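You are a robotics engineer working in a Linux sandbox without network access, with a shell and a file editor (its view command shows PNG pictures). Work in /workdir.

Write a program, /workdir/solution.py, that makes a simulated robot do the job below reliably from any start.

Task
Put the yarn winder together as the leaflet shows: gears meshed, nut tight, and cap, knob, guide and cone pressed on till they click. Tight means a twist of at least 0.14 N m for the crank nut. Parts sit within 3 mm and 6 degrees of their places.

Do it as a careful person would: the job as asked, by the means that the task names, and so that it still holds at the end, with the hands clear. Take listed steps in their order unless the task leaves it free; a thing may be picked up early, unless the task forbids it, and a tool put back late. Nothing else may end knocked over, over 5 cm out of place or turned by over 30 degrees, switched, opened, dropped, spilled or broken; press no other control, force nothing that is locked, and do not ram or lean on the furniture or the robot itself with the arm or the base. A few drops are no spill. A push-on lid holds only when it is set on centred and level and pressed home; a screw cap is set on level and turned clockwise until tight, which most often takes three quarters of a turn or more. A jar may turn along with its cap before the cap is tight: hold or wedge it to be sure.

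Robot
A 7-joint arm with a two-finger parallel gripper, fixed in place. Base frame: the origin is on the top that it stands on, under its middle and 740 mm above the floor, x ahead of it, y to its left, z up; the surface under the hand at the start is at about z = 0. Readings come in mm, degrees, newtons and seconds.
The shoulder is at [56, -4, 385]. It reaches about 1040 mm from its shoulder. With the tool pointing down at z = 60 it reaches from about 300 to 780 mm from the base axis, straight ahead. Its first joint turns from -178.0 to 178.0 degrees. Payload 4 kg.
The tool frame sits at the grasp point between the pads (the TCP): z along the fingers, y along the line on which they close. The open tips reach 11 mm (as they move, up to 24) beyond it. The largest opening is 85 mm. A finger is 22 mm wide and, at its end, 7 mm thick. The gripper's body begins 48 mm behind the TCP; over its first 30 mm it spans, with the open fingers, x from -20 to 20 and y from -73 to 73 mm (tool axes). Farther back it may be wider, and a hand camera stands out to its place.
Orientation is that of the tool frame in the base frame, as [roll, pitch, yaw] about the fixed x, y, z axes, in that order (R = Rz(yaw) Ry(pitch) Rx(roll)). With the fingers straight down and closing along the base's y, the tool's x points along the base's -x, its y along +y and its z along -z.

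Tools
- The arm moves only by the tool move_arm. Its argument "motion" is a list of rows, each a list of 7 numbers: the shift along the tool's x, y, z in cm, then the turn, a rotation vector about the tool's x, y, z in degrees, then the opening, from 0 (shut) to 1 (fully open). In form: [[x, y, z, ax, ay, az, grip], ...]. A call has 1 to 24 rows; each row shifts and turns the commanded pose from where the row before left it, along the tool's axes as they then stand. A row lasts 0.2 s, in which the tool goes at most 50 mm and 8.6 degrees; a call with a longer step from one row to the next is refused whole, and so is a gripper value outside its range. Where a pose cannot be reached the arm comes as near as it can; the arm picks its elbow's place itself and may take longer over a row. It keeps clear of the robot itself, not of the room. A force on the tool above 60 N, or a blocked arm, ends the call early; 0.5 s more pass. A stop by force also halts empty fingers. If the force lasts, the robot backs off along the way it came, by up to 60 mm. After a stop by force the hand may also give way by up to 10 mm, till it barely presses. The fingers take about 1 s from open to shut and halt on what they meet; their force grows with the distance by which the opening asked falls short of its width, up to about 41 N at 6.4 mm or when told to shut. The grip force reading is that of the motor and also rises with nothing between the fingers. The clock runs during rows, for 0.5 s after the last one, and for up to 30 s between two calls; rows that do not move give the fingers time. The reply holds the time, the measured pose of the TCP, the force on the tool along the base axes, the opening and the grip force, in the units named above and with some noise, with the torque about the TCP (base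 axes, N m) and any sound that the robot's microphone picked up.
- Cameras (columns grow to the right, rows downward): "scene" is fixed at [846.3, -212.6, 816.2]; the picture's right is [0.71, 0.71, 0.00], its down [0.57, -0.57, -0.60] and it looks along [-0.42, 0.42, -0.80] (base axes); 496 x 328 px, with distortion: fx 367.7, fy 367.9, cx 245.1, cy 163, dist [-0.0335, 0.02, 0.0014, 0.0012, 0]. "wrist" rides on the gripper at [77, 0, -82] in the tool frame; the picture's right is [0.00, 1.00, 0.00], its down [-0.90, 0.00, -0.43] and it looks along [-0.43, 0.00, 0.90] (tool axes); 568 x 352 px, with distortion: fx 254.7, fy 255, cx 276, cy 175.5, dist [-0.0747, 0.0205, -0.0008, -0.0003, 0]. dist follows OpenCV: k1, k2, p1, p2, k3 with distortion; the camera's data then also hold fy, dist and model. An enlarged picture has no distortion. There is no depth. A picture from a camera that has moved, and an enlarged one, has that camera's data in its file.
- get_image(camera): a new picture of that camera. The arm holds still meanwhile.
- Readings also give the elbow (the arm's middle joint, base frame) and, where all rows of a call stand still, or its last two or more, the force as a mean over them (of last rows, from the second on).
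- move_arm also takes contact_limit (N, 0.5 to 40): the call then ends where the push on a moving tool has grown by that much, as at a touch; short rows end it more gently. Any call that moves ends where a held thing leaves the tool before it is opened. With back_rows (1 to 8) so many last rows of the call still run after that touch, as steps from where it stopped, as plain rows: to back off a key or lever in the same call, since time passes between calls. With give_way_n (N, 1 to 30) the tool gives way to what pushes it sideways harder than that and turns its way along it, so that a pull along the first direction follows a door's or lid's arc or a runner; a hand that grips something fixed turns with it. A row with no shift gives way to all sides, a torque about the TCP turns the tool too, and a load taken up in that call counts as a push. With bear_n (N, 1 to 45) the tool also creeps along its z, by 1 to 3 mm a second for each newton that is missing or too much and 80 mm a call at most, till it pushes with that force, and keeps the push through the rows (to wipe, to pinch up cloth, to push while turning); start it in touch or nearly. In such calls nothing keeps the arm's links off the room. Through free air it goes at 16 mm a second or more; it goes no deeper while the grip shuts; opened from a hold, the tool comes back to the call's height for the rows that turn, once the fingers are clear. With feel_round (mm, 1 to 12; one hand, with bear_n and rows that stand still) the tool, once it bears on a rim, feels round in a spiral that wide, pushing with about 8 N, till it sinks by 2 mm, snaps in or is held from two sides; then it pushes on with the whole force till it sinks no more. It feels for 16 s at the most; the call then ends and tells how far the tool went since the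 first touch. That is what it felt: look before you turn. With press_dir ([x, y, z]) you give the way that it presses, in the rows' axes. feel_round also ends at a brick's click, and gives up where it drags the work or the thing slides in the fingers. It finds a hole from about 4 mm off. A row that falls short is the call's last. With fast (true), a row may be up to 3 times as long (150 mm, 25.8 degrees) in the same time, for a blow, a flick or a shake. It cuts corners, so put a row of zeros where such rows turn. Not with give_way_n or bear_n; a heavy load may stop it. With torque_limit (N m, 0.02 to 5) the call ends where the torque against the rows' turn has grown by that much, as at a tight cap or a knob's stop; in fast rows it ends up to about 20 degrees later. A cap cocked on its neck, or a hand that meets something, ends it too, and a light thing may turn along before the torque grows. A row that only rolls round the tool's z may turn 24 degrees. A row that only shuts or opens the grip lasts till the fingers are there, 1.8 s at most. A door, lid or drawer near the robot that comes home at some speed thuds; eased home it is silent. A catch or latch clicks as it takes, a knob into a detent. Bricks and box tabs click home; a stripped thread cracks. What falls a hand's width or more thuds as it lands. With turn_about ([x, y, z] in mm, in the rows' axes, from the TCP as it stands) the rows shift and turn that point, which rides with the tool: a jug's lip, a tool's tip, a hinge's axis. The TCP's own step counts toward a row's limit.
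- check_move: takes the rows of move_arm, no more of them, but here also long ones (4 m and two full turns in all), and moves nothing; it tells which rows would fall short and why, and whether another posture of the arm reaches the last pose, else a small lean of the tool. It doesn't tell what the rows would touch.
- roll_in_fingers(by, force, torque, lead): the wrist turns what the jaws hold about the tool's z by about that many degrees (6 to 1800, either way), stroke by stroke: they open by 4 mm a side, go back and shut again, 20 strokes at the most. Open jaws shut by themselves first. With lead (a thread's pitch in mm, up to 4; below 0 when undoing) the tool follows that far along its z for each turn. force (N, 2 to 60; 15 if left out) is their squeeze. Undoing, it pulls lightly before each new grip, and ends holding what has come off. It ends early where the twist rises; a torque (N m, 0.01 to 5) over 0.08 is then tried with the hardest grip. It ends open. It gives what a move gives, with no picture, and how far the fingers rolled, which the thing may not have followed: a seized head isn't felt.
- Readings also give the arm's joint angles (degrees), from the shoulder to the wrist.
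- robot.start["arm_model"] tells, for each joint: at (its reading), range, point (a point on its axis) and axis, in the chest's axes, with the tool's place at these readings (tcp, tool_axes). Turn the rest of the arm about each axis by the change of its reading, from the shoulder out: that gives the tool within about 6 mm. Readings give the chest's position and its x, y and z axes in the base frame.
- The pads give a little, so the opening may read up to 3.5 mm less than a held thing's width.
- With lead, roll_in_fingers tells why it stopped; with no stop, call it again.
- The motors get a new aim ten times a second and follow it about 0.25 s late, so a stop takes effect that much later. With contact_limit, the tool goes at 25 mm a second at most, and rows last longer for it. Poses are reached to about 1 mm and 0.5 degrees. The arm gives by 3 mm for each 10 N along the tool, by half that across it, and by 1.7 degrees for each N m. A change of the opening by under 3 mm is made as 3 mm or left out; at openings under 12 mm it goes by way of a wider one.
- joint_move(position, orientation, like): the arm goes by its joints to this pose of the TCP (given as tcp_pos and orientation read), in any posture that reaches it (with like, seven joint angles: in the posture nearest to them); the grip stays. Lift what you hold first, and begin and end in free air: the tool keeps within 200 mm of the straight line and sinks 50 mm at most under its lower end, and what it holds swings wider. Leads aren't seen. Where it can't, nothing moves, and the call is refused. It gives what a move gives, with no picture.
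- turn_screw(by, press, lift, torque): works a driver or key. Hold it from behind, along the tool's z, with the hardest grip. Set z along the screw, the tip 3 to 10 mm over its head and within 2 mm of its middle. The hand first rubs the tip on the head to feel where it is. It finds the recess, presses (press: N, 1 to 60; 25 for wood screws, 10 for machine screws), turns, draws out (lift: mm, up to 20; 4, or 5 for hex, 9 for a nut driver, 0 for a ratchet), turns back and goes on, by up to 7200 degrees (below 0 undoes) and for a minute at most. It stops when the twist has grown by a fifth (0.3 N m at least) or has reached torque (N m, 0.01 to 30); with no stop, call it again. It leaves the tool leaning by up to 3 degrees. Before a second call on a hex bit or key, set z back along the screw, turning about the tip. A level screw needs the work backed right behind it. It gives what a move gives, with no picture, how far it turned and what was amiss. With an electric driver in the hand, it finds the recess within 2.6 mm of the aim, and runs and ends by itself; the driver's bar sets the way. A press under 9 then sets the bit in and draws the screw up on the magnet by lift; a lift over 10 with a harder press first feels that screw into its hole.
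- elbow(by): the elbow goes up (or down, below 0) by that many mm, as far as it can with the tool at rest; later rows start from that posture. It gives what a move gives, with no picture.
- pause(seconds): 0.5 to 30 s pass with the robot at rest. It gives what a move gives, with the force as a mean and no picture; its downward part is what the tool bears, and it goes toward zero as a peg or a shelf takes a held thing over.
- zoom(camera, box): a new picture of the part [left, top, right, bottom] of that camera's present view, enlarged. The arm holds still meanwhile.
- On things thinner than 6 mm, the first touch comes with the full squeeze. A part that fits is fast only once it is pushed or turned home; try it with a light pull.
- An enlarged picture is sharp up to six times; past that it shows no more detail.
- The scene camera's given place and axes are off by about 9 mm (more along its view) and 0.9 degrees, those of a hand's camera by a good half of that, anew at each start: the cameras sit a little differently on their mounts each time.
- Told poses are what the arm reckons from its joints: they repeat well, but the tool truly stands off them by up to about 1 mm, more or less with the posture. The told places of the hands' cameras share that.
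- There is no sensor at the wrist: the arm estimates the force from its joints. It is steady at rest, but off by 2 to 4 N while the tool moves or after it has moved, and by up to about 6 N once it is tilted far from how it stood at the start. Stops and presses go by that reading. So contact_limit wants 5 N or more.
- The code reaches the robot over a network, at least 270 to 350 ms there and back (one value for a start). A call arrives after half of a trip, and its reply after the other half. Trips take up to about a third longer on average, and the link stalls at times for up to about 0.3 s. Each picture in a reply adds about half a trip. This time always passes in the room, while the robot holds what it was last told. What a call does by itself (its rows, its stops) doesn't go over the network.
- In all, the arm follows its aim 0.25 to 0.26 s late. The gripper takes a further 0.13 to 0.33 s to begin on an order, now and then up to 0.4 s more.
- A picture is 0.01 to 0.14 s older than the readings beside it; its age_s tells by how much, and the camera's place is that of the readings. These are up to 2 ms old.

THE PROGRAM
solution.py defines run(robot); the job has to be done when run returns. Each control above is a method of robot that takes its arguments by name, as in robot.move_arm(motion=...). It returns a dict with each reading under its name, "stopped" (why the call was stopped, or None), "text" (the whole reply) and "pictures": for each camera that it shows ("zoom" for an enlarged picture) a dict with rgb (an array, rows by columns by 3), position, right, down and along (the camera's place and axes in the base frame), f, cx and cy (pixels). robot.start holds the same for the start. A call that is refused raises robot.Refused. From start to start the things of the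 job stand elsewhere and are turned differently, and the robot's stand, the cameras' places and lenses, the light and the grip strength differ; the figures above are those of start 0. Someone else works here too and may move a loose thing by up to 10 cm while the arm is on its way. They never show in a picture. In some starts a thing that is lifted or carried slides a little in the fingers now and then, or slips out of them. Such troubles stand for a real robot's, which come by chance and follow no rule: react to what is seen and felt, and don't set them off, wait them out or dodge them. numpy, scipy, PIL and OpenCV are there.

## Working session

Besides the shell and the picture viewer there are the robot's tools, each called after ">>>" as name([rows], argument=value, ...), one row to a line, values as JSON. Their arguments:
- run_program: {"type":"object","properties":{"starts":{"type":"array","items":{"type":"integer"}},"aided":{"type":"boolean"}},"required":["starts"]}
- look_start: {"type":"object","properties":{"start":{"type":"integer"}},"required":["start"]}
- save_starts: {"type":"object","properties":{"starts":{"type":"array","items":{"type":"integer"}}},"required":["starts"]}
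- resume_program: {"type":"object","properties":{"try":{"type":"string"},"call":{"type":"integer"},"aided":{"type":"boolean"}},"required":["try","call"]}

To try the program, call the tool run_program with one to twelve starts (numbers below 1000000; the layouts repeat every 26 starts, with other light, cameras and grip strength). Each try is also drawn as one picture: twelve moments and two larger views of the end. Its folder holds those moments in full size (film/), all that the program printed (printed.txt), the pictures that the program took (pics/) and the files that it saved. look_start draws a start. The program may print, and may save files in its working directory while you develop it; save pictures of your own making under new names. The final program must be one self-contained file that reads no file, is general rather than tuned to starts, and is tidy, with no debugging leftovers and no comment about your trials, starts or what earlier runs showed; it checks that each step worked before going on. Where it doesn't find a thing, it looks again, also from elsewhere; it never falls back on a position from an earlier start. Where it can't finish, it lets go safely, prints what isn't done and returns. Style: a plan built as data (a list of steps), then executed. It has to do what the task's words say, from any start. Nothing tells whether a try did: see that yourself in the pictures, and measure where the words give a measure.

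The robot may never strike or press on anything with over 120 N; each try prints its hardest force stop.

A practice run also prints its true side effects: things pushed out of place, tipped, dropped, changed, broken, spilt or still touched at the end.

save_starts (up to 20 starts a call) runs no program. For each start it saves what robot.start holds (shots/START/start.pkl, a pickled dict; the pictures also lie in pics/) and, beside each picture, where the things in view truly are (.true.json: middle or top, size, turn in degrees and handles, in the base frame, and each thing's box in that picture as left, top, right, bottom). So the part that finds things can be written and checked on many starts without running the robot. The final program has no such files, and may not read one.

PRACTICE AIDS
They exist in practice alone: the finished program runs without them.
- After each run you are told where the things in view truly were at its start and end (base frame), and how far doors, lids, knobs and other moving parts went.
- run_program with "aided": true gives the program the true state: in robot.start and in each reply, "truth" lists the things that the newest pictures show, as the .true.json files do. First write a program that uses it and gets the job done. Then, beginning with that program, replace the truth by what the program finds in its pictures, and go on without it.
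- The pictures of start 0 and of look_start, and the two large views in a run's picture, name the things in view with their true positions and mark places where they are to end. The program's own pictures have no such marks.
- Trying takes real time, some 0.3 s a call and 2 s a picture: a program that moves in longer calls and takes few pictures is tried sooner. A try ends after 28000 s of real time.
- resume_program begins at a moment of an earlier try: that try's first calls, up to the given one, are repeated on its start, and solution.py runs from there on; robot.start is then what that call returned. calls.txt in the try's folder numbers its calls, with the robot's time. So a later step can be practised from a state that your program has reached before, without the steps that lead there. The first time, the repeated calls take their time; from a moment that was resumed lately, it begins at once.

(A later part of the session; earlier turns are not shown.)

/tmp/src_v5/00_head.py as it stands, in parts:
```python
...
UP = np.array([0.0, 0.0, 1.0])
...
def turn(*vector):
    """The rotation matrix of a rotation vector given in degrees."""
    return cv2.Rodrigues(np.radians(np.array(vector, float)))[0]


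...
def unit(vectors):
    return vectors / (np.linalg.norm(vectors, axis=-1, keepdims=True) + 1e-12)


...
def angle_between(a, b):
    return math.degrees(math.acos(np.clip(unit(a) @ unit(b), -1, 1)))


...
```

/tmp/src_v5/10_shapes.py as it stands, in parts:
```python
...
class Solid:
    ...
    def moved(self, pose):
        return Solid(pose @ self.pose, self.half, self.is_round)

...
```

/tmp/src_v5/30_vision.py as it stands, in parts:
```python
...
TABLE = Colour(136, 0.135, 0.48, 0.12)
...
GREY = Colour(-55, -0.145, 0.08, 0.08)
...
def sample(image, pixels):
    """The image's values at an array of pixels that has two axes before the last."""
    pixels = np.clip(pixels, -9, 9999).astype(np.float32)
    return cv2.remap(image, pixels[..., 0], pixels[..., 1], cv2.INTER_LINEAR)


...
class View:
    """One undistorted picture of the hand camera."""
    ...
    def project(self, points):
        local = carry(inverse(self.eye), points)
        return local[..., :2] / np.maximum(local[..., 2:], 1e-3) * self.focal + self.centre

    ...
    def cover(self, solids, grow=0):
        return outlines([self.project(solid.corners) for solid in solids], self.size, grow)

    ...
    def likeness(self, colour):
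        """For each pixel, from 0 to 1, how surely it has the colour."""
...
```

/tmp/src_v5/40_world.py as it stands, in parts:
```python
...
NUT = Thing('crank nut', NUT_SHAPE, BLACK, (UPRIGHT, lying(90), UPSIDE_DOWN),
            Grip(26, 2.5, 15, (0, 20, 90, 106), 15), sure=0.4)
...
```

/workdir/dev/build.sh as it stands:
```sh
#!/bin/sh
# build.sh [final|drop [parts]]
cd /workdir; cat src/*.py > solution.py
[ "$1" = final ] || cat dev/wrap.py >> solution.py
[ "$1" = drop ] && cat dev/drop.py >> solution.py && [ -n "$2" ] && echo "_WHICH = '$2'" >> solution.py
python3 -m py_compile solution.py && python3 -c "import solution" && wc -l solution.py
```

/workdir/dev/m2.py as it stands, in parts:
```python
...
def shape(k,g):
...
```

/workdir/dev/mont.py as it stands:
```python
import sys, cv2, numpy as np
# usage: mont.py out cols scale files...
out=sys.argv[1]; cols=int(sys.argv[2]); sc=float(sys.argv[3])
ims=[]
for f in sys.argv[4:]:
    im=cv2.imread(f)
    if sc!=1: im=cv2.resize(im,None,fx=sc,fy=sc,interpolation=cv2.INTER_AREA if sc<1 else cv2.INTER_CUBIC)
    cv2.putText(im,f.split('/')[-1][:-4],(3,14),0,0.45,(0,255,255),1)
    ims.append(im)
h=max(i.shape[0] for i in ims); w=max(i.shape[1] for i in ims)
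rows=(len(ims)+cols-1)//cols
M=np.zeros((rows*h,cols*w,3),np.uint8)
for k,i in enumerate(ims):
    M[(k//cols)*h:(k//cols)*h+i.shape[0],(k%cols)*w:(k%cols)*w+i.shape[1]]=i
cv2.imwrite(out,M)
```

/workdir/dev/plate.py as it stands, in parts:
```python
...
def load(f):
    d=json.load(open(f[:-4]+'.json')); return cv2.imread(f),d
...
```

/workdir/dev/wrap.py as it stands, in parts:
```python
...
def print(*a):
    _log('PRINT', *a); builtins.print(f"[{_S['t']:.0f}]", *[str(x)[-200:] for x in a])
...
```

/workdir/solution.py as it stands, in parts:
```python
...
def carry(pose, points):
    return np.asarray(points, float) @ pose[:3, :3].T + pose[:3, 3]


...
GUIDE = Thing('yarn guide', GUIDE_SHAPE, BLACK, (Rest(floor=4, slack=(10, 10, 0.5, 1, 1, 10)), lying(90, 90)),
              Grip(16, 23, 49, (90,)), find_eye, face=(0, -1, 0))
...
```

```bash
cd /workdir; ls runs/058_start1087 | head -30; cat runs/058_start1087/printed.txt; head -150 runs/058_start1087/calls.txt | cut -c1-170
```

```text
calls.txt
film
film.png
pics
printed.txt
solution.py
put on the small gear: the yarn guide cannot be made out
press in the guide: there is no way to take the yarn guide
press in the guide: there is no way to take the yarn guide
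press in the guide: there is no way to take the yarn guide
press in the guide: there is no way to take the yarn guide
press in the guide: there is no way to take the yarn guide
press in the guide: there is no way to take the yarn guide
Not done: press in the guide, press on the cone
1 2.1 s move_arm
2 5.0 s joint_move
3 7.9 s joint_move
4 8.2 s zoom
5 11.5 s joint_move
6 11.8 s zoom
7 14.1 s joint_move
8 16.2 s joint_move
9 16.5 s zoom
10 41.4 s joint_move
11 44.0 s joint_move
12 45.2 s move_arm
13 45.5 s zoom
14 46.5 s zoom
15 47.0 s zoom
16 47.4 s zoom
17 55.1 s joint_move
18 56.3 s move_arm
19 56.6 s zoom
20 57.7 s zoom
21 58.2 s zoom
22 58.6 s zoom
23 65.8 s joint_move
24 67.1 s move_arm
25 67.4 s zoom
26 72.4 s zoom
27 72.8 s zoom
28 73.3 s zoom
29 76.5 s zoom
30 77.1 s zoom
31 78.5 s zoom
32 79.2 s zoom
33 80.2 s zoom
34 80.7 s zoom
35 82.2 s zoom
36 82.8 s zoom
37 84.4 s zoom
38 85.0 s zoom
39 85.6 s zoom
40 89.1 s joint_move
41 90.4 s move_arm
42 90.7 s zoom
43 91.3 s zoom
44 92.0 s zoom
45 95.7 s joint_move
46 96.9 s move_arm
47 97.2 s zoom
48 98.7 s zoom
49 104.1 s joint_move
50 107.2 s joint_move
51 108.4 s move_arm
52 108.7 s zoom
53 110.1 s move_arm
54 112.5 s move_arm
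55 114.7 s move_arm
56 116.1 s move_arm
57 118.1 s move_arm
58 121.1 s joint_move
59 122.3 s move_arm
60 123.5 s move_arm
61 126.0 s move_arm
62 127.4 s move_arm
63 128.8 s move_arm
64 130.9 s move_arm
65 133.4 s joint_move
66 135.6 s joint_move
67 137.5 s move_arm
68 137.8 s zoom
69 138.3 s zoom
70 138.9 s zoom
71 139.5 s zoom
72 140.0 s zoom
73 145.9 s joint_move
74 147.1 s move_arm
75 147.6 s zoom
76 148.2 s zoom
77 148.9 s zoom
78 155.6 s joint_move
79 156.8 s move_arm
80 157.1 s zoom
81 157.7 s zoom
82 158.3 s zoom
83 158.8 s zoom
84 164.2 s joint_move
85 165.4 s move_arm
86 165.7 s zoom
87 171.2 s joint_move
88 176.0 s joint_move
89 177.2 s move_arm
90 177.6 s zoom
91 178.2 s zoom
92 179.0 s zoom
93 180.6 s zoom
94 181.3 s zoom
95 187.0 s joint_move
96 188.2 s move_arm
97 188.5 s zoom
98 189.1 s zoom
99 189.8 s zoom
100 190.7 s zoom
101 192.3 s zoom
102 193.1 s zoom
103 196.8 s joint_move
104 198.0 s move_arm
105 198.3 s zoom
106 199.1 s zoom
107 199.8 s zoom
108 200.5 s zoom
109 203.6 s joint_move
110 204.8 s move_arm
111 205.1 s zoom
112 208.6 s joint_move
113 209.8 s move_arm
114 210.1 s zoom
115 210.8 s zoom
116 211.4 s zoom
117 212.2 s zoom
118 213.1 s zoom
119 214.7 s zoom
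120 221.0 s joint_move
121 222.2 s move_arm
122 222.5 s zoom
123 223.2 s zoom
124 223.8 s zoom
125 224.6 s zoom
126 225.2 s zoom
127 229.5 s joint_move
128 230.7 s move_arm
129 231.0 s zoom
130 236.0 s joint_move
131 237.2 s move_arm
132 237.5 s zoom
133 238.1 s zoom
134 238.8 s zoom
135 239.7 s zoom
136 241.3 s zoom
137 241.9 s zoom
138 248.4 s joint_move
139 253.4 s joint_move
140 254.7 s move_arm
141 254.9 s zoom
142 255.6 s zoom
143 256.2 s zoom
144 256.9 s zoom
145 257.7 s zoom
146 262.5 s joint_move
147 265.8 s joint_move
148 267.0 s move_arm
149 267.3 s zoom
150 268.1 s zoom
```

```bash
cd /workdir; ls runs/058_start1087/pics | head -80 | tr '\n' ' '; echo; cat runs/058_start1087/pics/004*.json | head -c 900; echo; grep -h "recognise yarn guide" runs/*/log.txt | wc -l; python3 - <<'E'
import re,glob
rows=[]
for f in sorted(glob.glob('/workdir/runs/0[3-5]*/log.txt')):
    for l in open(f):
        m=re.search(r'recognise yarn guide .* s=([\d.]+) sup=(-?\d+) at \[(.*?)\] tilt ([\d.]+) err \[(.*?)\]',l)
        if m:
            e=[float(x) for x in m.group(5).split()]
            rows.append((float(m.group(1)),float(m.group(4)),(e[0]**2+e[1]**2+e[2]**2)**.5,f.split('/')[-2],int(m.group(2))))
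import numpy as np
for nm,sel in (('true upright',lambda r:r[2]<10 and r[1]<20),('true lying',lambda r:r[2]<14 and r[1]>20),('false upright',lambda r:r[2]>25 and r[1]<20),('false lying',lambda r:r[2]>25 and r[1]>20)):
    s=np.array([r[0] for r in rows if sel(r)])
    print(nm,len(s),np.percentile(s,[0,1,5,25,50,75,95,100]).round(2) if len(s) else '')
print(sorted([r for r in rows if r[2]>25 and r[0]>0.22],reverse=True)[:20])
print(sorted([r for r in rows if r[2]<10 and r[0]<0.36])[:20])
E
```

```text
000_scene.json 000_scene.png 000_wrist.json 000_wrist.png 005_zoom.json 005_zoom.png 008_zoom.json 008_zoom.png 011_zoom.json 011_zoom.png 016_zoom.json 016_zoom.png 017_zoom.json 017_zoom.png 019_zoom.json 019_zoom.png 020_zoom.json 020_zoom.png 024_zoom.json 024_zoom.png 025_zoom.json 025_zoom.png 026_zoom.json 026_zoom.png 027_zoom.json 027_zoom.png 031_zoom.json 031_zoom.png 032_zoom.json 032_zoom.png 034_zoom.json 034_zoom.png 035_zoom.json 035_zoom.png 036_zoom.json 036_zoom.png 037_zoom.json 037_zoom.png 038_zoom.json 038_zoom.png 040_zoom.json 040_zoom.png 041_zoom.json 041_zoom.png 042_zoom.json 042_zoom.png 043_zoom.json 043_zoom.png 044_zoom.json 044_zoom.png 045_zoom.json 045_zoom.png 047_zoom.json 047_zoom.png 048_zoom.json 048_zoom.png 052_zoom.json 052_zoom.png 053_zoom.json 053_zoom.png 054_zoom.json 054_zoom.png 058_zoom.json 058_zoom.png 059_zoom.json 059_zoom.png 064_zoom.json 064_zoom.png 085_zoom.json 085_zoom.png 086_zoom.json 086_zoom.png 087_zoom.json 087_zoom.png 088_zoom.json 088_zoom.png 089_zoom.json 089_zoom.png 093_zoom.json 093_zoom.png 

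530
true upright 227 [0.29 0.32 0.35 0.41 0.47 0.56 0.64 0.69]
true lying 13 [0.29 0.29 0.31 0.34 0.4  0.42 0.44 0.45]
false upright 137 [0.   0.01 0.02 0.04 0.08 0.18 0.25 0.36]
false lying 31 [0.07 0.08 0.11 0.17 0.22 0.32 0.42 0.47]
[(0.47, 90.2, 213.690196312325, '047_start1038', 30), (0.43, 89.9, 91.60987937990093, '034_start181', 18), (0.42, 90.2, 204.1416420037813, '047_start1038', 27), (0.39, 90.3, 550.2227912400576, '034_start181', 16), (0.39, 89.7, 206.43170783578768, '047_start1038', 18), (0.36, 2.9, 182.77926578252797, '034_start181', 15), (0.34, 90.1, 358.3713855764715, '034_start181', 11), (0.33, 90.3, 213.346314709207, '047_start1038', 13), (0.33, 90.0, 111.89687216361322, '034_start181', 20), (0.32, 90.1, 342.42121721645697, '034_start181', 10), (0.32, 2.4, 140.92455428348887, '034_start181', 16), (0.3, 92.6, 119.82211815854366, '034_start181', 14), (0.3, 90.1, 161.54234738915986, '034_start181', 14), (0.3, 2.6, 29.80385881056344, '034_start181', 11), (0.29, 90.0, 115.44202007934545, '034_start181', 6), (0.29, 89.9, 129.7027370567021, '034_start181', 11), (0.27, 7.4, 81.17259389720154, '034_start181', 7), (0.27, 0.3, 409.86370905460757, '031_start151', 9), (0.27, 0.3, 408.11707878989824, '059_start1087', 8), (0.26, 89.8, 249.75139639249267, '034_start181', 13)]
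[(0.29, 0.3, 1.972308292331602, '037_start216', 10), (0.29, 90.0, 6.2801273872430325, '047_start1038', 9), (0.31, 0.2, 2.177154105707724, '037_start208', 12), (0.32, 0.4, 1.0049875621120892, '037_start209', 14), (0.32, 0.4, 1.4352700094407322, '050_start338', 16), (0.32, 0.5, 1.772004514666935, '047_start1047', 14), (0.32, 0.5, 2.2293496809607953, '037_start229', 14), (0.32, 1.0, 2.209072203437452, '037_start213', 14), (0.33, 0.4, 1.8788294228055935, '037_start208', 15), (0.33, 0.5, 2.453568829277059, '030_start104', 16), (0.33, 0.9, 1.449137674618944, '044_start243', 16), (0.33, 90.0, 0.6082762530298219, '047_start1038', 20), (0.33, 90.5, 5.0019996001599205, '034_start181', 18), (0.34, 90.0, 1.3038404810405297, '034_start181', 18), (0.35, 0.3, 0.9695359714832659, '051_start442', 19), (0.35, 0.3, 1.1313708498984762, '044_start248', 18), (0.35, 0.7, 1.2000000000000002, '037_start221', 18), (0.35, 0.8, 0.8246211251235323, '044_start258', 19), (0.35, 1.0, 1.47648230602334, '037_start222', 18), (0.35, 1.2, 2.32163735324878, '030_start129', 20)]cat: 'runs/058_start1087/pics/004*.json': No such file or directory
```

```bash
cd /workdir; cd runs/058_start1087/pics; ls *.png | wc -l; ls *zoom.png | tr '\n' ' ' | sed 's/_zoom.png//g'; cd /workdir; python3 dev/mont.py /tmp/m1.png 4 0.6 $(ls runs/058_start1087/pics/*zoom.png | sed -n '14,29p')
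```

```text
261
005 008 011 016 017 019 020 024 025 026 027 031 032 034 035 036 037 038 040 041 042 043 044 045 047 048 052 053 054 058 059 064 085 086 087 088 089 093 094 095 099 100 101 102 106 111 112 113 114 115 119 120 121 122 123 124 128 129 130 131 134 138 139 140 141 142 143 147 148 149 150 151 154 158 159 160 161 162 163 168 169 170 171 172 177 178 179 180 181 182 183 184 188 189 190 191 192 193 196 211 215 216 219 236 239 240 244 259 262 263 267 282 285 297 300 301 302 305 322 325 326 331 351 352 355 374 375 376 377 378 381 382 383 384 385 388 389 392 393 394 395 399 400 401 402 406 407 408 412 413 414 417 418 419 422 424 425 428 429 430 433 434 435 438 439 440 443 444 445 448 449 450 455 456 457 460 461 462 465 466 467 470 471 472 476 477 478 482 483 484 487 488 489 492 493 494 498 499 500 503 504 505 509 510 511 512 516 517 518 521 522 525 526 527 530 531 532 535 536 537 540 541 542 545 546 547 551 552 553 556 557 558 561 562 563 566 567 568 571 572 573 576 577 578 582 583 584 587 588 589 593 594 598 614 615 616 620 621 626 
```

View /tmp/m1.png

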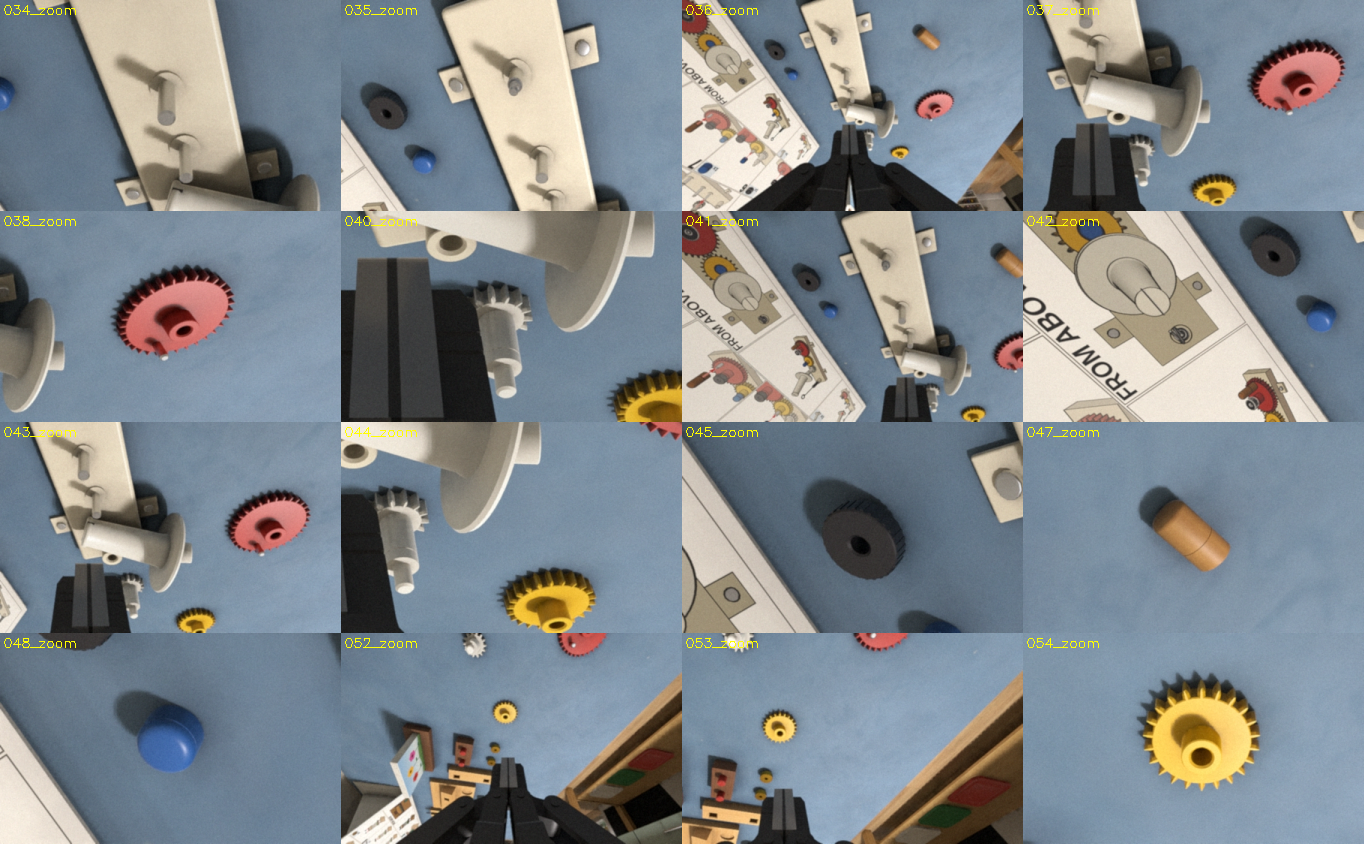

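```bash
cd /workdir; P=runs/058_start1087/pics; python3 dev/mont.py /tmp/m2.png 5 0.5 $(for n in 085 086 087 088 089 093 094 095 099 100 101 102 106 111 112 113 114 115 119 120 121 122 123 124 128 129 130 131 134 138; do echo $P/${n}_zoom.png; done);  python3 dev/mont.py /tmp/m3.png 5 0.5 $(for n in 374 375 376 377 378 381 382 383 384 385 388 389 392 393 394 395 399 400 401 402 406 407 408 412 413 ; do echo $P/${n}_zoom.png; done)
```

```text
(no output)
```

View /tmp/m2.png

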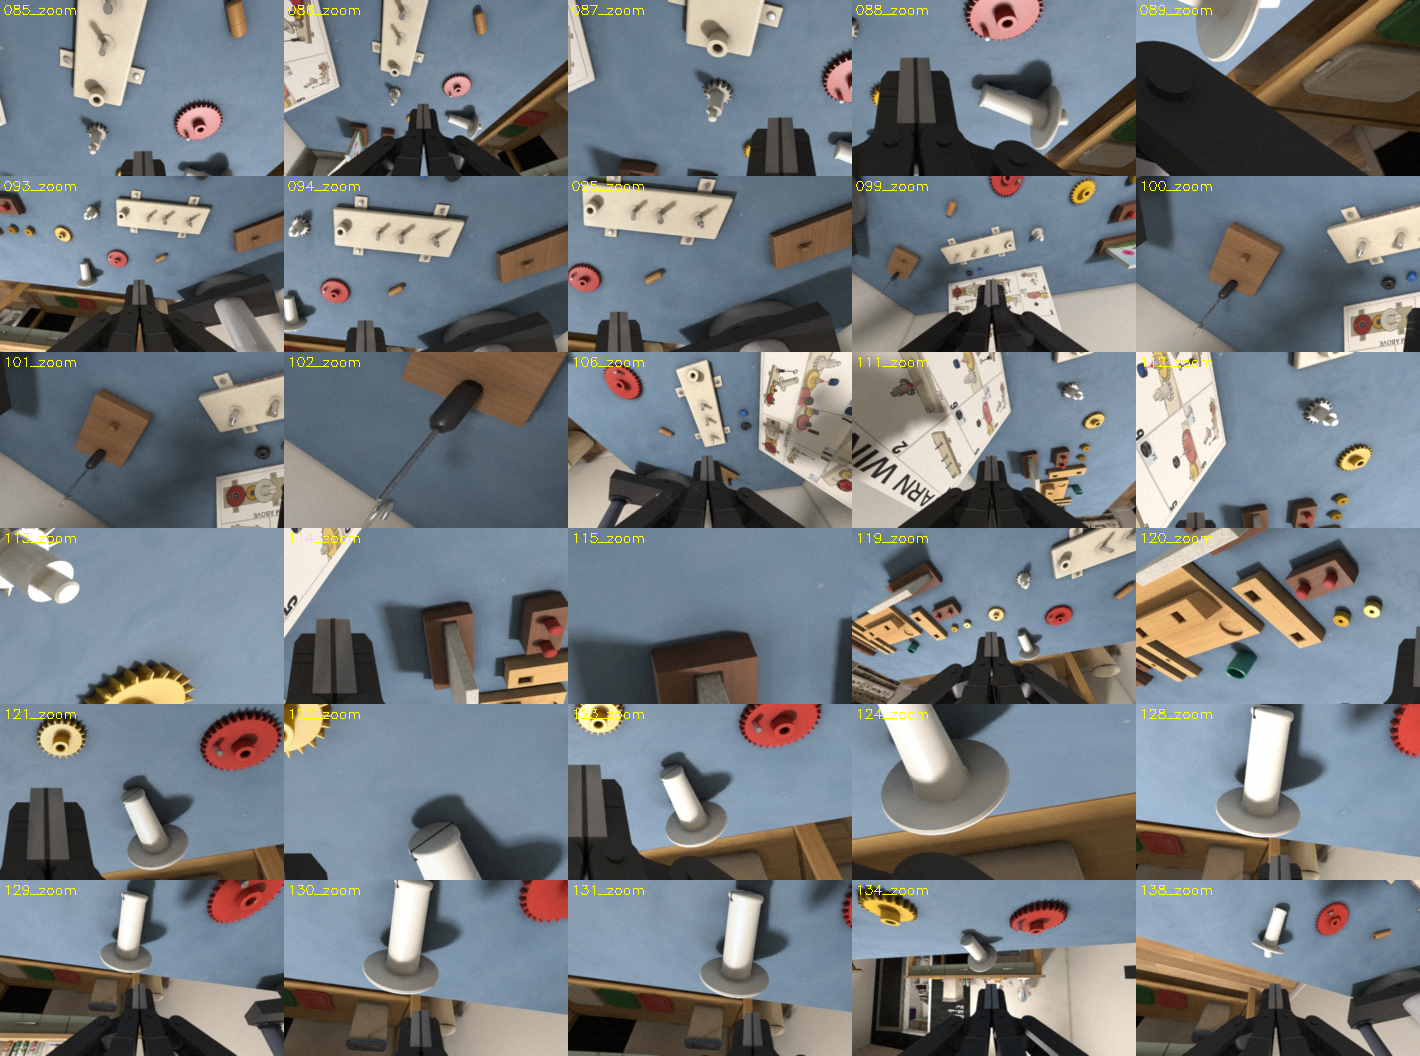

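View /tmp/m3.png

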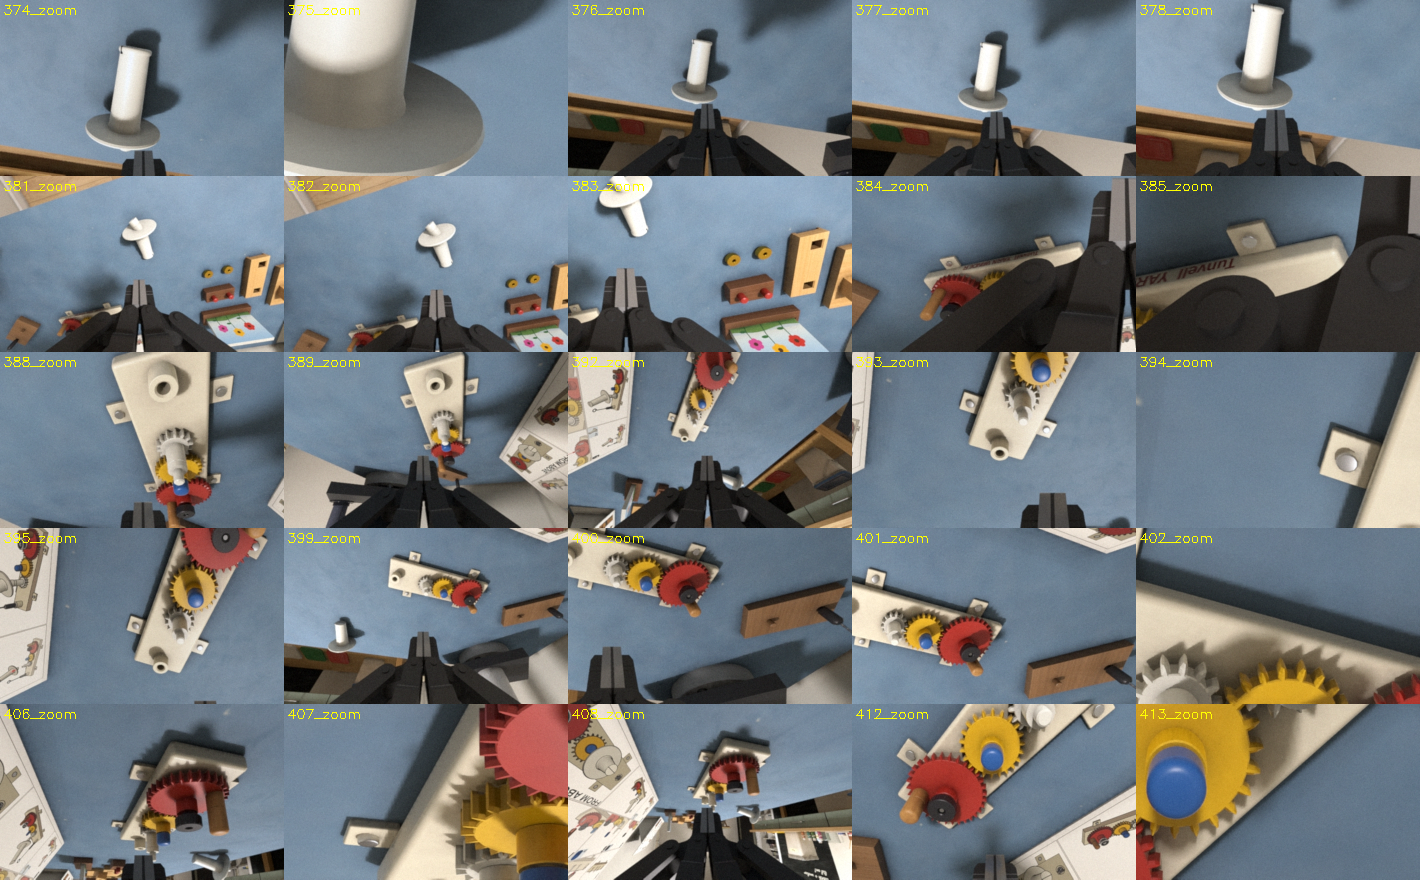

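```bash
cd /workdir; ls runs/*/log.pkl | wc -l; ls runs/*/log.pkl | sed 's/runs\///; s/_start.*//' | uniq -c | tr '\n' ' '; du -sh runs; nproc; ls dev; cat dev/drop.py; cat runs/058_start1087/pics/005_zoom.json
```

```text
192
      1 006       1 007       1 008       3 010       2 011       1 012      12 013      12 014       1 015       1 016       1 017       1 018       1 019       2 020       2 021      12 022      12 023      12 024      12 030      12 031       1 032      12 033       6 034       6 035       1 036      10 037       1 038       2 039       1 041      12 044       3 047      12 049       6 050       5 051       4 052       4 053       2 054       1 055       1 059 14G	runs
2
askew.py
b1.py
build.sh
c1.py
c2.py
c3.py
c4.py
c5.py
c6.py
chk.py
d1.py
d10.py
d2.py
d3.py
d4.py
d5.py
d6.py
d7.py
d8.py
d9.py
drop.py
e1.py
e2.py
e3.py
e4.py
ed.py
fit0.py
g1.py
g10.py
g11.py
g12.py
g13.py
g14.py
g2.py
g3.py
g4.py
g5.py
g6.py
g7.py
g8.py
g9.py
h1.py
h2.py
h3.py
kin0.py
lib0.py
m1.py
m2.py
m3.py
m4.py
mont.py
near.py
near2.py
near3.py
near4.py
near5.py
near6.py
near7.py
o.py
plate.py
plate2.py
q1.py
q2.py
resume.py
resume2.py
s1.py
sheet.py
t_hand.py
under.py
v1.py
v10.py
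v11.py
v12.py
v13.py
v2.py
v3.py
v4.py
v5.py
v6.py
v7.py
v8.py
v9.py
wrap.py
x1.py
x2.py
x3.py


# ---- dev: let each part go once above the base
_old_hover = Hand.hover
_DROPPED = set()
def _hover(self, target, height):
    part = self.load.part
    rng = np.random.default_rng([int(abs(v) * 10) for v in _S['start']['tcp_pos']] + [int(self.camera.lens[0, 0] * 100), len(part.name), len(_DROPPED)])
    if target[2, 3] > 15 and target[2, 2] > 0.99 and part not in _DROPPED and any(w in part.name for w in _WHICH.split()):
        _DROPPED.add(part)
        room = self.world.room(); cloud = np.vstack([*hand_clouds(45), carry(inverse(self.load.hold), part.shape.cloud)])
        for k in range(300):
            spot = carry(self.world.poses[BASE], (rng.uniform(-135, 115), rng.uniform(-38, 38), 0))
            pose = frame((*spot[:2], target[2, 3] + height + 8 + k / 5), target[:3, :3]) @ self.load.hold
            if length(spot[:2] - target[:2, 3]) > 25 and room.clears(pose[None], cloud, 16, 14)[0] and np.isfinite(strain(pose[None])[0]): break
        self.travel(pose)
        _log('DROP', part.name, carry(inverse(self.world.poses[BASE]), self.load_pose[:3, 3]))
        self.arm.jaws(self.load.width + 30); self.arm.jaws(0)
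        self.check_way(False)
    _old_hover(self, target, height)
Hand.hover = _hover
_LIMIT = 3000
_WHICH = 'gear nut cap knob guide cone'
{"position": [230.9, 245.5, 582.2], "right": [-0.4974, 0.8676, -0.0063], "down": [0.7816, 0.4513, 0.4307], "along": [0.3765, 0.2092, -0.9025], "f": 237.2, "cx": 275.7, "cy": 174.3, "age_s": 0.036}
```

```bash
cd /workdir; dev/build.sh final; cp solution.py /tmp/sol5.py; cat > dev/k1.py <<'E'
# gather guide portraits with features
import sys,pickle,glob,types
sys.path.insert(0,'/tmp'); import sol5 as S, numpy as np
from sol5 import *
out=[]
for f in sorted(glob.glob('/workdir/runs/0[3-5]*/log.pkl')):
    try: L=pickle.load(open(f,'rb'))
    except Exception as e: print(f,e); continue
    if not L.get('ckpt'): continue
    C=L['ckpt'][-1]
    if C['grey'] is None: continue
    off=L['n']-len([c for c in L['calls'] if not isinstance(c[2],str)])
    calls=[c for c in L['calls'] if not isinstance(c[2],str)]
    truth={}
    fits={}
    for n,name,pose,score,err in L['fits']:
        if name=='yarn guide' and pose is not None: fits.setdefault(n,[]).append((pose,score,err))
    for i,(ctl,k,r) in enumerate(calls):
        for t in r.get('truth') or []: truth[t['name']]=t
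        n=i+1+off
        if n in fits and ctl=='zoom':
            for pose,score,err in fits[n]:
                t=truth.get('yarn guide')
                out.append(dict(run=f.split('/')[-2],n=n,pic=r['pictures']['zoom'],gap=r.get('finger_gap',0),pose=pose,score=score,err=err,grey=C['grey'],place=C['cam']['place'],
                    off=np.linalg.norm(carry(pose,GUIDE.shape.middle)-t['centre']) if t else None))
pickle.dump(out,open('/tmp/guides.pkl','wb')); print(len(out))
E
time python3 dev/k1.py; ls -la /tmp/guides.pkl
```

```text
2096 solution.py
526
-rw-r--r-- 1 agent agent 314988035 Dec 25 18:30 /tmp/guides.pkl
real	0m23.373s
user	0m3.375s
sys	0m15.793s
```

```bash
cd /workdir; cat > dev/k2.py <<'E'
import sys,pickle,types
sys.path.insert(0,'/tmp'); import sol5 as S, numpy as np
from sol5 import *
np.set_printoptions(suppress=True,precision=2,linewidth=200)
G=pickle.load(open('/tmp/guides.pkl','rb'))
def view_of(g):
    cam=types.SimpleNamespace(place=g['place'],error=g['err'],grey=g['grey'])
    return View(g['pic'],cam,g['gap'])
rows=[]
for g in G:
    if g['off'] is None or g['score']<0.2: continue
    v=view_of(g); pose=g['pose']
    eye=v.eye[:3,3]; ax=pose[:3,2]; side=unit(np.cross(ax,pose[:3,3]-eye))
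    pts=np.array([carry(pose,UP*z)+side*s for z in range(22,47,3) for s in (-4,-2,0,2,4)])
    px=v.project(pts)[None]
    ch=sample(v.chroma-g['grey'].astype(np.float32),px)[0]@turn(0,0,-55)[:2,:2]
    sh=sample(v.shade,px)[0]
    tb=sample(v.likeness(TABLE),px)[0]
    rows.append((g['off']<14,angle_between(ax,UP)>30,g['score'],np.median(ch[:,0]),np.percentile(ch[:,0],85),np.median(sh),tb.mean(),g['run'],g['n']))
for tr in (True,False):
  for ly in (False,True):
    R=np.array([r[2:7] for r in rows if r[0]==tr and r[1]==ly],float)
    print('true' if tr else 'false','lying' if ly else 'upright',len(R))
    print(np.percentile(R,[0,2,10,50,90,98,100],axis=0).T)
for r in rows:
    if (not r[0] and r[2]>0.27) or (r[0] and r[1]): print(r[0],r[1],np.array(r[2:7]),r[7:])
E
time python3 dev/k2.py
```

```text
true upright 336
[[ 0.24  0.29  0.35  0.46  0.61  0.66  0.7 ]
 [-0.16 -0.14 -0.1  -0.06 -0.03 -0.01  0.04]
 [-0.12 -0.11 -0.06 -0.02  0.03  0.07  0.11]
 [-1.22 -1.12 -1.02 -0.85 -0.69 -0.63  0.37]
 [ 0.    0.    0.    0.    0.13  0.35  0.56]]
true lying 19
[[ 0.29  0.29  0.31  0.35  0.43  0.44  0.45]
 [-0.09 -0.08 -0.07 -0.06 -0.02 -0.01 -0.  ]
 [-0.06 -0.06 -0.05 -0.04  0.01  0.05  0.07]
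 [-0.97 -0.93 -0.79 -0.65 -0.46 -0.41 -0.39]
 [ 0.    0.    0.    0.    0.12  0.3   0.37]]
false upright 19
[[ 0.2   0.2   0.2   0.23  0.3   0.34  0.36]
 [-0.19 -0.17 -0.09 -0.01  0.1   0.11  0.11]
 [-0.11 -0.09 -0.06  0.01  0.14  0.43  0.58]
 [-0.95 -0.92 -0.85 -0.58 -0.34 -0.26 -0.22]
 [ 0.    0.    0.    0.01  0.46  0.61  0.66]]
false lying 19
[[ 0.21  0.21  0.22  0.31  0.43  0.45  0.47]
 [-0.19 -0.19 -0.08 -0.    0.13  0.18  0.21]
 [-0.18 -0.14 -0.05  0.    0.2   0.51  0.66]
 [-1.2  -1.17 -1.09 -0.52 -0.35 -0.31 -0.29]
 [ 0.    0.    0.    0.    0.26  0.91  1.  ]]
False False [ 0.27  0.06  0.12 -0.59  0.31] ('031_start151', 34)
True True [ 0.33 -0.06 -0.05 -0.86  0.17] ('034_start181', 414)
True True [ 0.32 -0.07 -0.06 -0.67  0.  ] ('034_start181', 419)
False False [ 0.32 -0.06 -0.05 -0.67  0.  ] ('034_start181', 438)
False True [ 0.39 -0.19 -0.18 -1.12  1.  ] ('034_start181', 455)
False True [ 0.29 -0.06 -0.05 -0.35  0.  ] ('034_start181', 461)
False True [ 0.29 -0.05 -0.05 -0.4   0.  ] ('034_start181', 462)
False True [ 0.34  0.12  0.19 -0.29  0.  ] ('034_start181', 467)
False True [ 0.33 -0.    0.01 -0.81  0.  ] ('034_start181', 470)
False True [ 0.3 -0.   0.  -1.2  0. ] ('034_start181', 474)
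False True [ 0.32 -0.18 -0.07 -0.88  0.75] ('034_start181', 477)
False False [ 0.3  -0.05 -0.04 -0.54  0.  ] ('034_start181', 480)
False True [ 0.43 -0.05 -0.04 -0.66  0.  ] ('034_start181', 483)
False False [ 0.36 -0.01  0.58 -0.86  0.  ] ('034_start181', 504)
False True [ 0.3   0.    0.01 -1.09  0.  ] ('034_start181', 507)
True True [ 0.43 -0.04 -0.01 -0.5   0.  ] ('034_start181', 515)
True True [ 0.34 -0.03  0.01 -0.74  0.  ] ('034_start181', 519)
True True [ 0.35 -0.03  0.07 -0.97  0.  ] ('034_start181', 523)
True True [ 0.4  -0.02  0.   -0.65  0.01] ('035_start190', 328)
True True [ 0.38 -0.    0.01 -0.56  0.  ] ('035_start190', 331)
True True [ 0.32 -0.01  0.   -0.44  0.  ] ('035_start190', 335)
True True [ 0.45 -0.06 -0.05 -0.65  0.  ] ('041_start1004', 271)
True True [ 0.4  -0.06 -0.04 -0.7   0.  ] ('041_start1004', 275)
True True [ 0.4  -0.06 -0.05 -0.61  0.  ] ('041_start1004', 280)
True True [ 0.41 -0.07 -0.05 -0.66  0.02] ('041_start1004', 297)
True True [ 0.35 -0.06 -0.04 -0.61  0.  ] ('041_start1004', 303)
True True [ 0.29 -0.09 -0.04 -0.77  0.37] ('047_start1038', 329)
False True [ 0.47  0.1   0.13 -0.34  0.05] ('047_start1038', 341)
False True [ 0.33  0.09  0.15 -0.4   0.09] ('047_start1038', 348)
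False True [ 0.39  0.13  0.18 -0.4   0.01] ('047_start1038', 353)
False True [ 0.42  0.1   0.13 -0.38  0.  ] ('047_start1038', 359)
True True [ 0.43 -0.06 -0.04 -0.65  0.1 ] ('047_start1038', 370)
True True [ 0.42 -0.05 -0.03 -0.64  0.1 ] ('047_start1038', 374)
False True [ 0.31 -0.05 -0.02 -0.48  0.14] ('047_start1038', 385)
True True [ 0.29 -0.06 -0.02 -0.39  0.  ] ('047_start1038', 390)
True True [ 0.33 -0.05 -0.04 -0.7   0.08] ('047_start1038', 406)
True True [ 0.34 -0.06 -0.05 -0.47  0.  ] ('047_start1038', 411)
real	0m9.928s
user	0m9.359s
sys	0m0.727s
```

```bash
cd /workdir; python3 - <<'E'
import re,glob
for f in sorted(glob.glob('/workdir/runs/0[3-5]*/log.txt')):
    s=''; t0=None; t1=None; on=False
    for l in open(f):
        if '=====' in l:
            if on: t1=float(l[1:7]); break
            if 'find the parts' in l: on=True; t0=float(l[1:7])
        if not on: continue
        m=re.search(r'recognise (yarn guide|peg block) .* s=([\d.]+)',l)
        if m:
            sc=float(m.group(2)); c=m.group(1)[0].replace('y','g').replace('p','b')
            s+=(c.upper() if sc>(0.3 if c=='g' else 0.6) else c)+str(int(sc*100))+' '
        if 'look for peg' in l: s+='| '
        if 'look for yarn' in l: s+='/ '
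    if on and (('B' not in s) or s.count('|')>1 or '/' in s or s.index('G')<s.index('B') if 'G' in s else True): print(f.split('/')[-2], int(f.split('start')[-1].split('/')[0])%26, round(t1-t0) if t1 else '', s)
    elif on: print('.',end='')
E
```

```text
030_start101 23 30 B86 b11 / B91 G36 
030_start104 0 34 B80 B99 b0 / B89 G33 
.030_start112 8 43 B98 b19 / B90 g7 G66 
..030_start136 6 38 B79 b0 / B92 G38 
030_start85 7 55 | b26 g6 | B87 G56 
030_start88 10 31 B75 / B89 G66 
030_start91 13 37 g18 g12 | B85 g7 / B85 G54 
030_start92 14 32 B100 / B85 G43 
.031_start137 7 51 | b25 g24 | B85 g8 G57 
031_start138 8 41 B98 / B93 G46 
031_start141 11 51 B99 g6 b23 / B90 G38 
031_start142 12 53 B89 b22 b13 / B88 g3 G63 
031_start151 21 56 g14 g27 | b25 g8 | | B83 G60 
.031_start153 23 36 B87 b12 / B91 G38 
.031_start156 0 44 B86 B99 b27 / B84 g6 G62 
.031_start160 4 68 g14 | b19 b23 | B89 G46 
031_start163 7 68 | b27 g19 g19 | B85 G56 
033_start164 8 49 B97 b13 / B94 g1 G39 
033_start165 9 70 g20 g8 | b28 b25 | b22 | B87 g8 G69 
033_start166 10 34 B87 / B95 G42 
033_start168 12 38 B90 g14 / B90 G66 
.033_start170 14 42 B100 / B89 G47 
..033_start174 18 52 B86 / B83 G41 
.033_start176 20 51 B82 b22 b27 / B84 G46 
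033_start178 22 50 B89 g6 b45 / B87 G44 
034_start180 24 55 B80 g3 b24 / B94 G42 
.034_start183 1 40 B81 g4 / B86 G49 
034_start184 2 94 b54 | b16 | | B68 g6 g4 / b30 b13 g2 g4 / b28 / / B89 g17 G53 
034_start185 3 40 g18 | b20 b17 g4 | B84 g0 G45 
034_start187 5 58 B83 b15 b12 / B88 g2 G37 
035_start188 6 37 B85 b0 / B92 G42 
035_start189 7 41 | b27 | B86 G61 
035_start190 8 34 B97 / B92 G44 
035_start191 9 52 g13 | b13 b27 | B87 g8 b37 b38 b54 / B87 G42 
035_start192 10 25 B80 / B84 g4 G41 
..037_start208 0 36 B84 B99 / B82 g6 G56 
037_start209 1 35 B82 g5 / B87 G45 
037_start213 5 53 B88 b11 / B91 g4 G45 
037_start214 6 36 B82 b0 / B90 g5 G41 
037_start215 7 59 | b14 g16 | B86 G52 
..037_start222 14 34 B100 / B86 G44 
.038_start192 10 25 B81 / B88 G37 
.039_start236 2 67 B82 / B87 g4 G47 
041_start1004 16 63 B90 g4 B86 b41 / B91 G44 
044_start240 6 46 B86 g5 b23 / B87 G62 
.044_start243 9 35 B85 b16 / B87 g9 G62 
044_start244 10 33 B85 g10 / B94 G42 
044_start247 13 44 g21 g14 | B85 g6 / B86 G64 
044_start248 14 39 B99 / B85 G41 
.044_start255 21 60 g18 g18 | b28 g20 | b50 g8 | B84 g2 G61 
044_start256 22 44 B84 g5 b48 / B83 G44 
...047_start1038 24 80 g18 | B87 G62 b11 b17 / B93 G56 
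047_start1041 1 38 B81 g4 / B89 G44 
.049_start260 0 36 B83 B99 b28 / B87 g4 G39 
049_start265 5 30 B93 g5 b32 / B84 G66 
049_start272 12 29 B83 / B83 g4 G56 
049_start274 14 33 B90 / B90 G48 
049_start280 20 41 B88 b37 b22 / B87 g2 G49 
.049_start291 5 49 B86 b13 b8 / B88 G39 
049_start298 12 30 B83 / B82 g4 G52 
049_start300 14 34 B99 g4 / B85 G43 
049_start306 20 63 B89 g3 b22 b23 / B87 G45 
.049_start317 5 48 B84 b17 b15 / B91 G43 
050_start324 12 43 B84 b17 b13 b27 / B84 G62 
050_start326 14 36 B99 g3 / B88 G44 
.050_start338 0 38 B78 B98 b24 / B89 G32 
050_start343 5 52 B91 b38 / B94 g2 G41 
.051_start378 14 37 B91 / B89 G47 
051_start390 0 36 B83 B100 b19 / B90 g1 G36 
051_start404 14 38 B100 / B88 G38 
051_start416 0 37 B86 B99 b13 / B90 g1 G41 
051_start442 0 36 B82 B97 b27 / B87 G35 
052_start468 0 36 B84 B100 b15 / B89 G43 
052_start494 0 80 B85 B99 b28 b16 b21 b17 / B90 G36 
.052_start546 0 70 B79 B96 b24 b13 b13 B91 / B89 g6 G56 
053_start468 0 37 B84 B100 b22 / B86 g1 G41 
053_start494 0 39 B82 B98 b26 / B89 G39 
.053_start546 0 72 B78 B99 b11 b34 B89 / B88 G55 
054_start1066 0 36 B81 B99 b17 / B90 g1 G39 
.059_start1087 21 53 g18 g27 | b25 g15 | g6 | B81 G49 
```

```bash
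cd /workdir; sed -e "s/yarn guide/crank nut/g; s/GUIDE/NUT/; s/guides.pkl/nuts.pkl/" dev/k1.py > dev/k3.py; python3 dev/k3.py; cat > dev/k4.py <<'E'
import sys,pickle,types
sys.path.insert(0,'/tmp'); import sol5 as S, numpy as np
from sol5 import *
np.set_printoptions(suppress=True,precision=2,linewidth=200)
def view_of(g):
    cam=types.SimpleNamespace(place=g['place'],error=g['err'],grey=g['grey'])
    return View(g['pic'],cam,g['gap'])
for thing,fn in ((GUIDE,'guides'),(NUT,'nuts')):
    G=pickle.load(open(f'/tmp/{fn}.pkl','rb'))
    rows=[]
    for g in G:
        if g['off'] is None or g['score']<thing.sure-0.08: continue
        v=view_of(g); pose=g['pose']
        bulk=thing.shape.bulk[0].moved(pose)
        pts=(bulk.corners+bulk.pose[:3,3])/2
        px=v.project(pts)[None]
        rows.append((g['off']<14,g['score'],sample(v.likeness(GREY),px).mean(),(v.cover([bulk])*v.likeness(GREY)).sum()/max(1,v.cover([bulk]).sum()),g['run'],g['n']))
    for tr in (True,False):
        R=np.array([r[1:4] for r in rows if r[0]==tr],float)
        print(thing.name,tr,len(R)); 
        if len(R): print(np.percentile(R,[0,1,2,10,50,90,98,100],axis=0).T)
    for r in rows:
        if (not r[0] and r[1]>thing.sure) or (r[0] and r[3]<0.45): print(r[0],np.array(r[1:4]),r[4:])
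E
python3 dev/k4.py
```

```text
486
yarn guide True 355
[[0.24 0.29 0.29 0.34 0.46 0.61 0.66 0.7 ]
 [0.47 0.52 0.55 0.63 0.77 1.   1.   1.  ]
 [0.4  0.42 0.43 0.46 0.54 0.82 0.89 0.94]]
yarn guide False 27
[[0.22 0.23 0.23 0.24 0.3  0.4  0.45 0.47]
 [0.01 0.01 0.01 0.22 0.62 1.   1.   1.  ]
 [0.16 0.17 0.17 0.23 0.67 1.   1.   1.  ]]
True [0.39 0.61 0.43] ('030_start92', 244)
True [0.58 0.67 0.44] ('031_start137', 52)
True [0.64 0.63 0.42] ('031_start142', 249)
True [0.62 0.57 0.44] ('031_start156', 55)
True [0.66 0.61 0.44] ('033_start168', 47)
True [0.47 0.57 0.42] ('033_start172', 218)
True [0.63 0.59 0.43] ('033_start176', 280)
False [0.32 1.   1.  ] ('034_start181', 438)
False [0.39 0.01 0.28] ('034_start181', 455)
False [0.34 0.25 0.19] ('034_start181', 467)
False [0.33 1.   0.96] ('034_start181', 470)
False [0.32 0.17 0.25] ('034_start181', 477)
False [0.43 0.99 0.95] ('034_start181', 483)
False [0.36 0.62 0.62] ('034_start181', 504)
False [0.3  1.   0.99] ('034_start181', 507)
True [0.53 0.48 0.42] ('034_start184', 79)
True [0.54 0.59 0.43] ('035_start188', 311)
True [0.46 0.55 0.4 ] ('035_start191', 303)
True [0.54 0.55 0.43] ('035_start206', 292)
True [0.6  0.59 0.44] ('035_start206', 298)
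True [0.57 0.58 0.44] ('037_start208', 53)
True [0.43 0.69 0.45] ('038_start192', 255)
True [0.64 0.63 0.45] ('039_start231', 45)
True [0.62 0.57 0.41] ('044_start240', 58)
True [0.53 0.58 0.43] ('044_start244', 229)
False [0.47 0.26 0.25] ('047_start1038', 341)
False [0.33 0.33 0.21] ('047_start1038', 348)
False [0.39 0.01 0.16] ('047_start1038', 353)
False [0.42 0.27 0.39] ('047_start1038', 359)
False [0.31 0.81 0.7 ] ('047_start1038', 385)
True [0.44 0.63 0.43] ('047_start1041', 47)
True [0.62 0.65 0.45] ('050_start324', 61)
True [0.65 0.61 0.43] ('050_start332', 42)
True [0.55 0.66 0.44] ('052_start520', 43)
True [0.56 0.58 0.44] ('053_start520', 44)
crank nut True 372
[[0.34 0.39 0.43 0.54 0.61 0.69 0.72 0.75]
 [0.31 0.54 0.67 0.8  0.93 1.   1.   1.  ]
 [0.31 0.45 0.5  0.6  0.71 0.76 0.9  0.93]]
crank nut False 26
[[0.32 0.32 0.32 0.33 0.35 0.43 0.44 0.44]
 [0.   0.   0.   0.01 0.3  0.99 1.   1.  ]
 [0.01 0.01 0.01 0.06 0.37 0.92 0.95 0.96]]
False [0.41 0.08 0.16] ('030_start112', 183)
False [0.43 0.76 0.75] ('030_start112', 203)
False [0.4  0.99 0.93] ('030_start91', 35)
True [0.44 0.38 0.36] ('034_start183', 248)
True [0.52 0.45 0.45] ('034_start183', 308)
True [0.46 0.43 0.41] ('034_start183', 311)
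True [0.7  0.67 0.45] ('035_start188', 175)
True [0.65 0.31 0.31] ('035_start188', 179)
True [0.58 0.7  0.44] ('035_start191', 201)
False [0.43 0.03 0.27] ('035_start192', 180)
False [0.42 0.96 0.9 ] ('037_start221', 37)
False [0.44 0.99 0.92] ('044_start247', 36)
```

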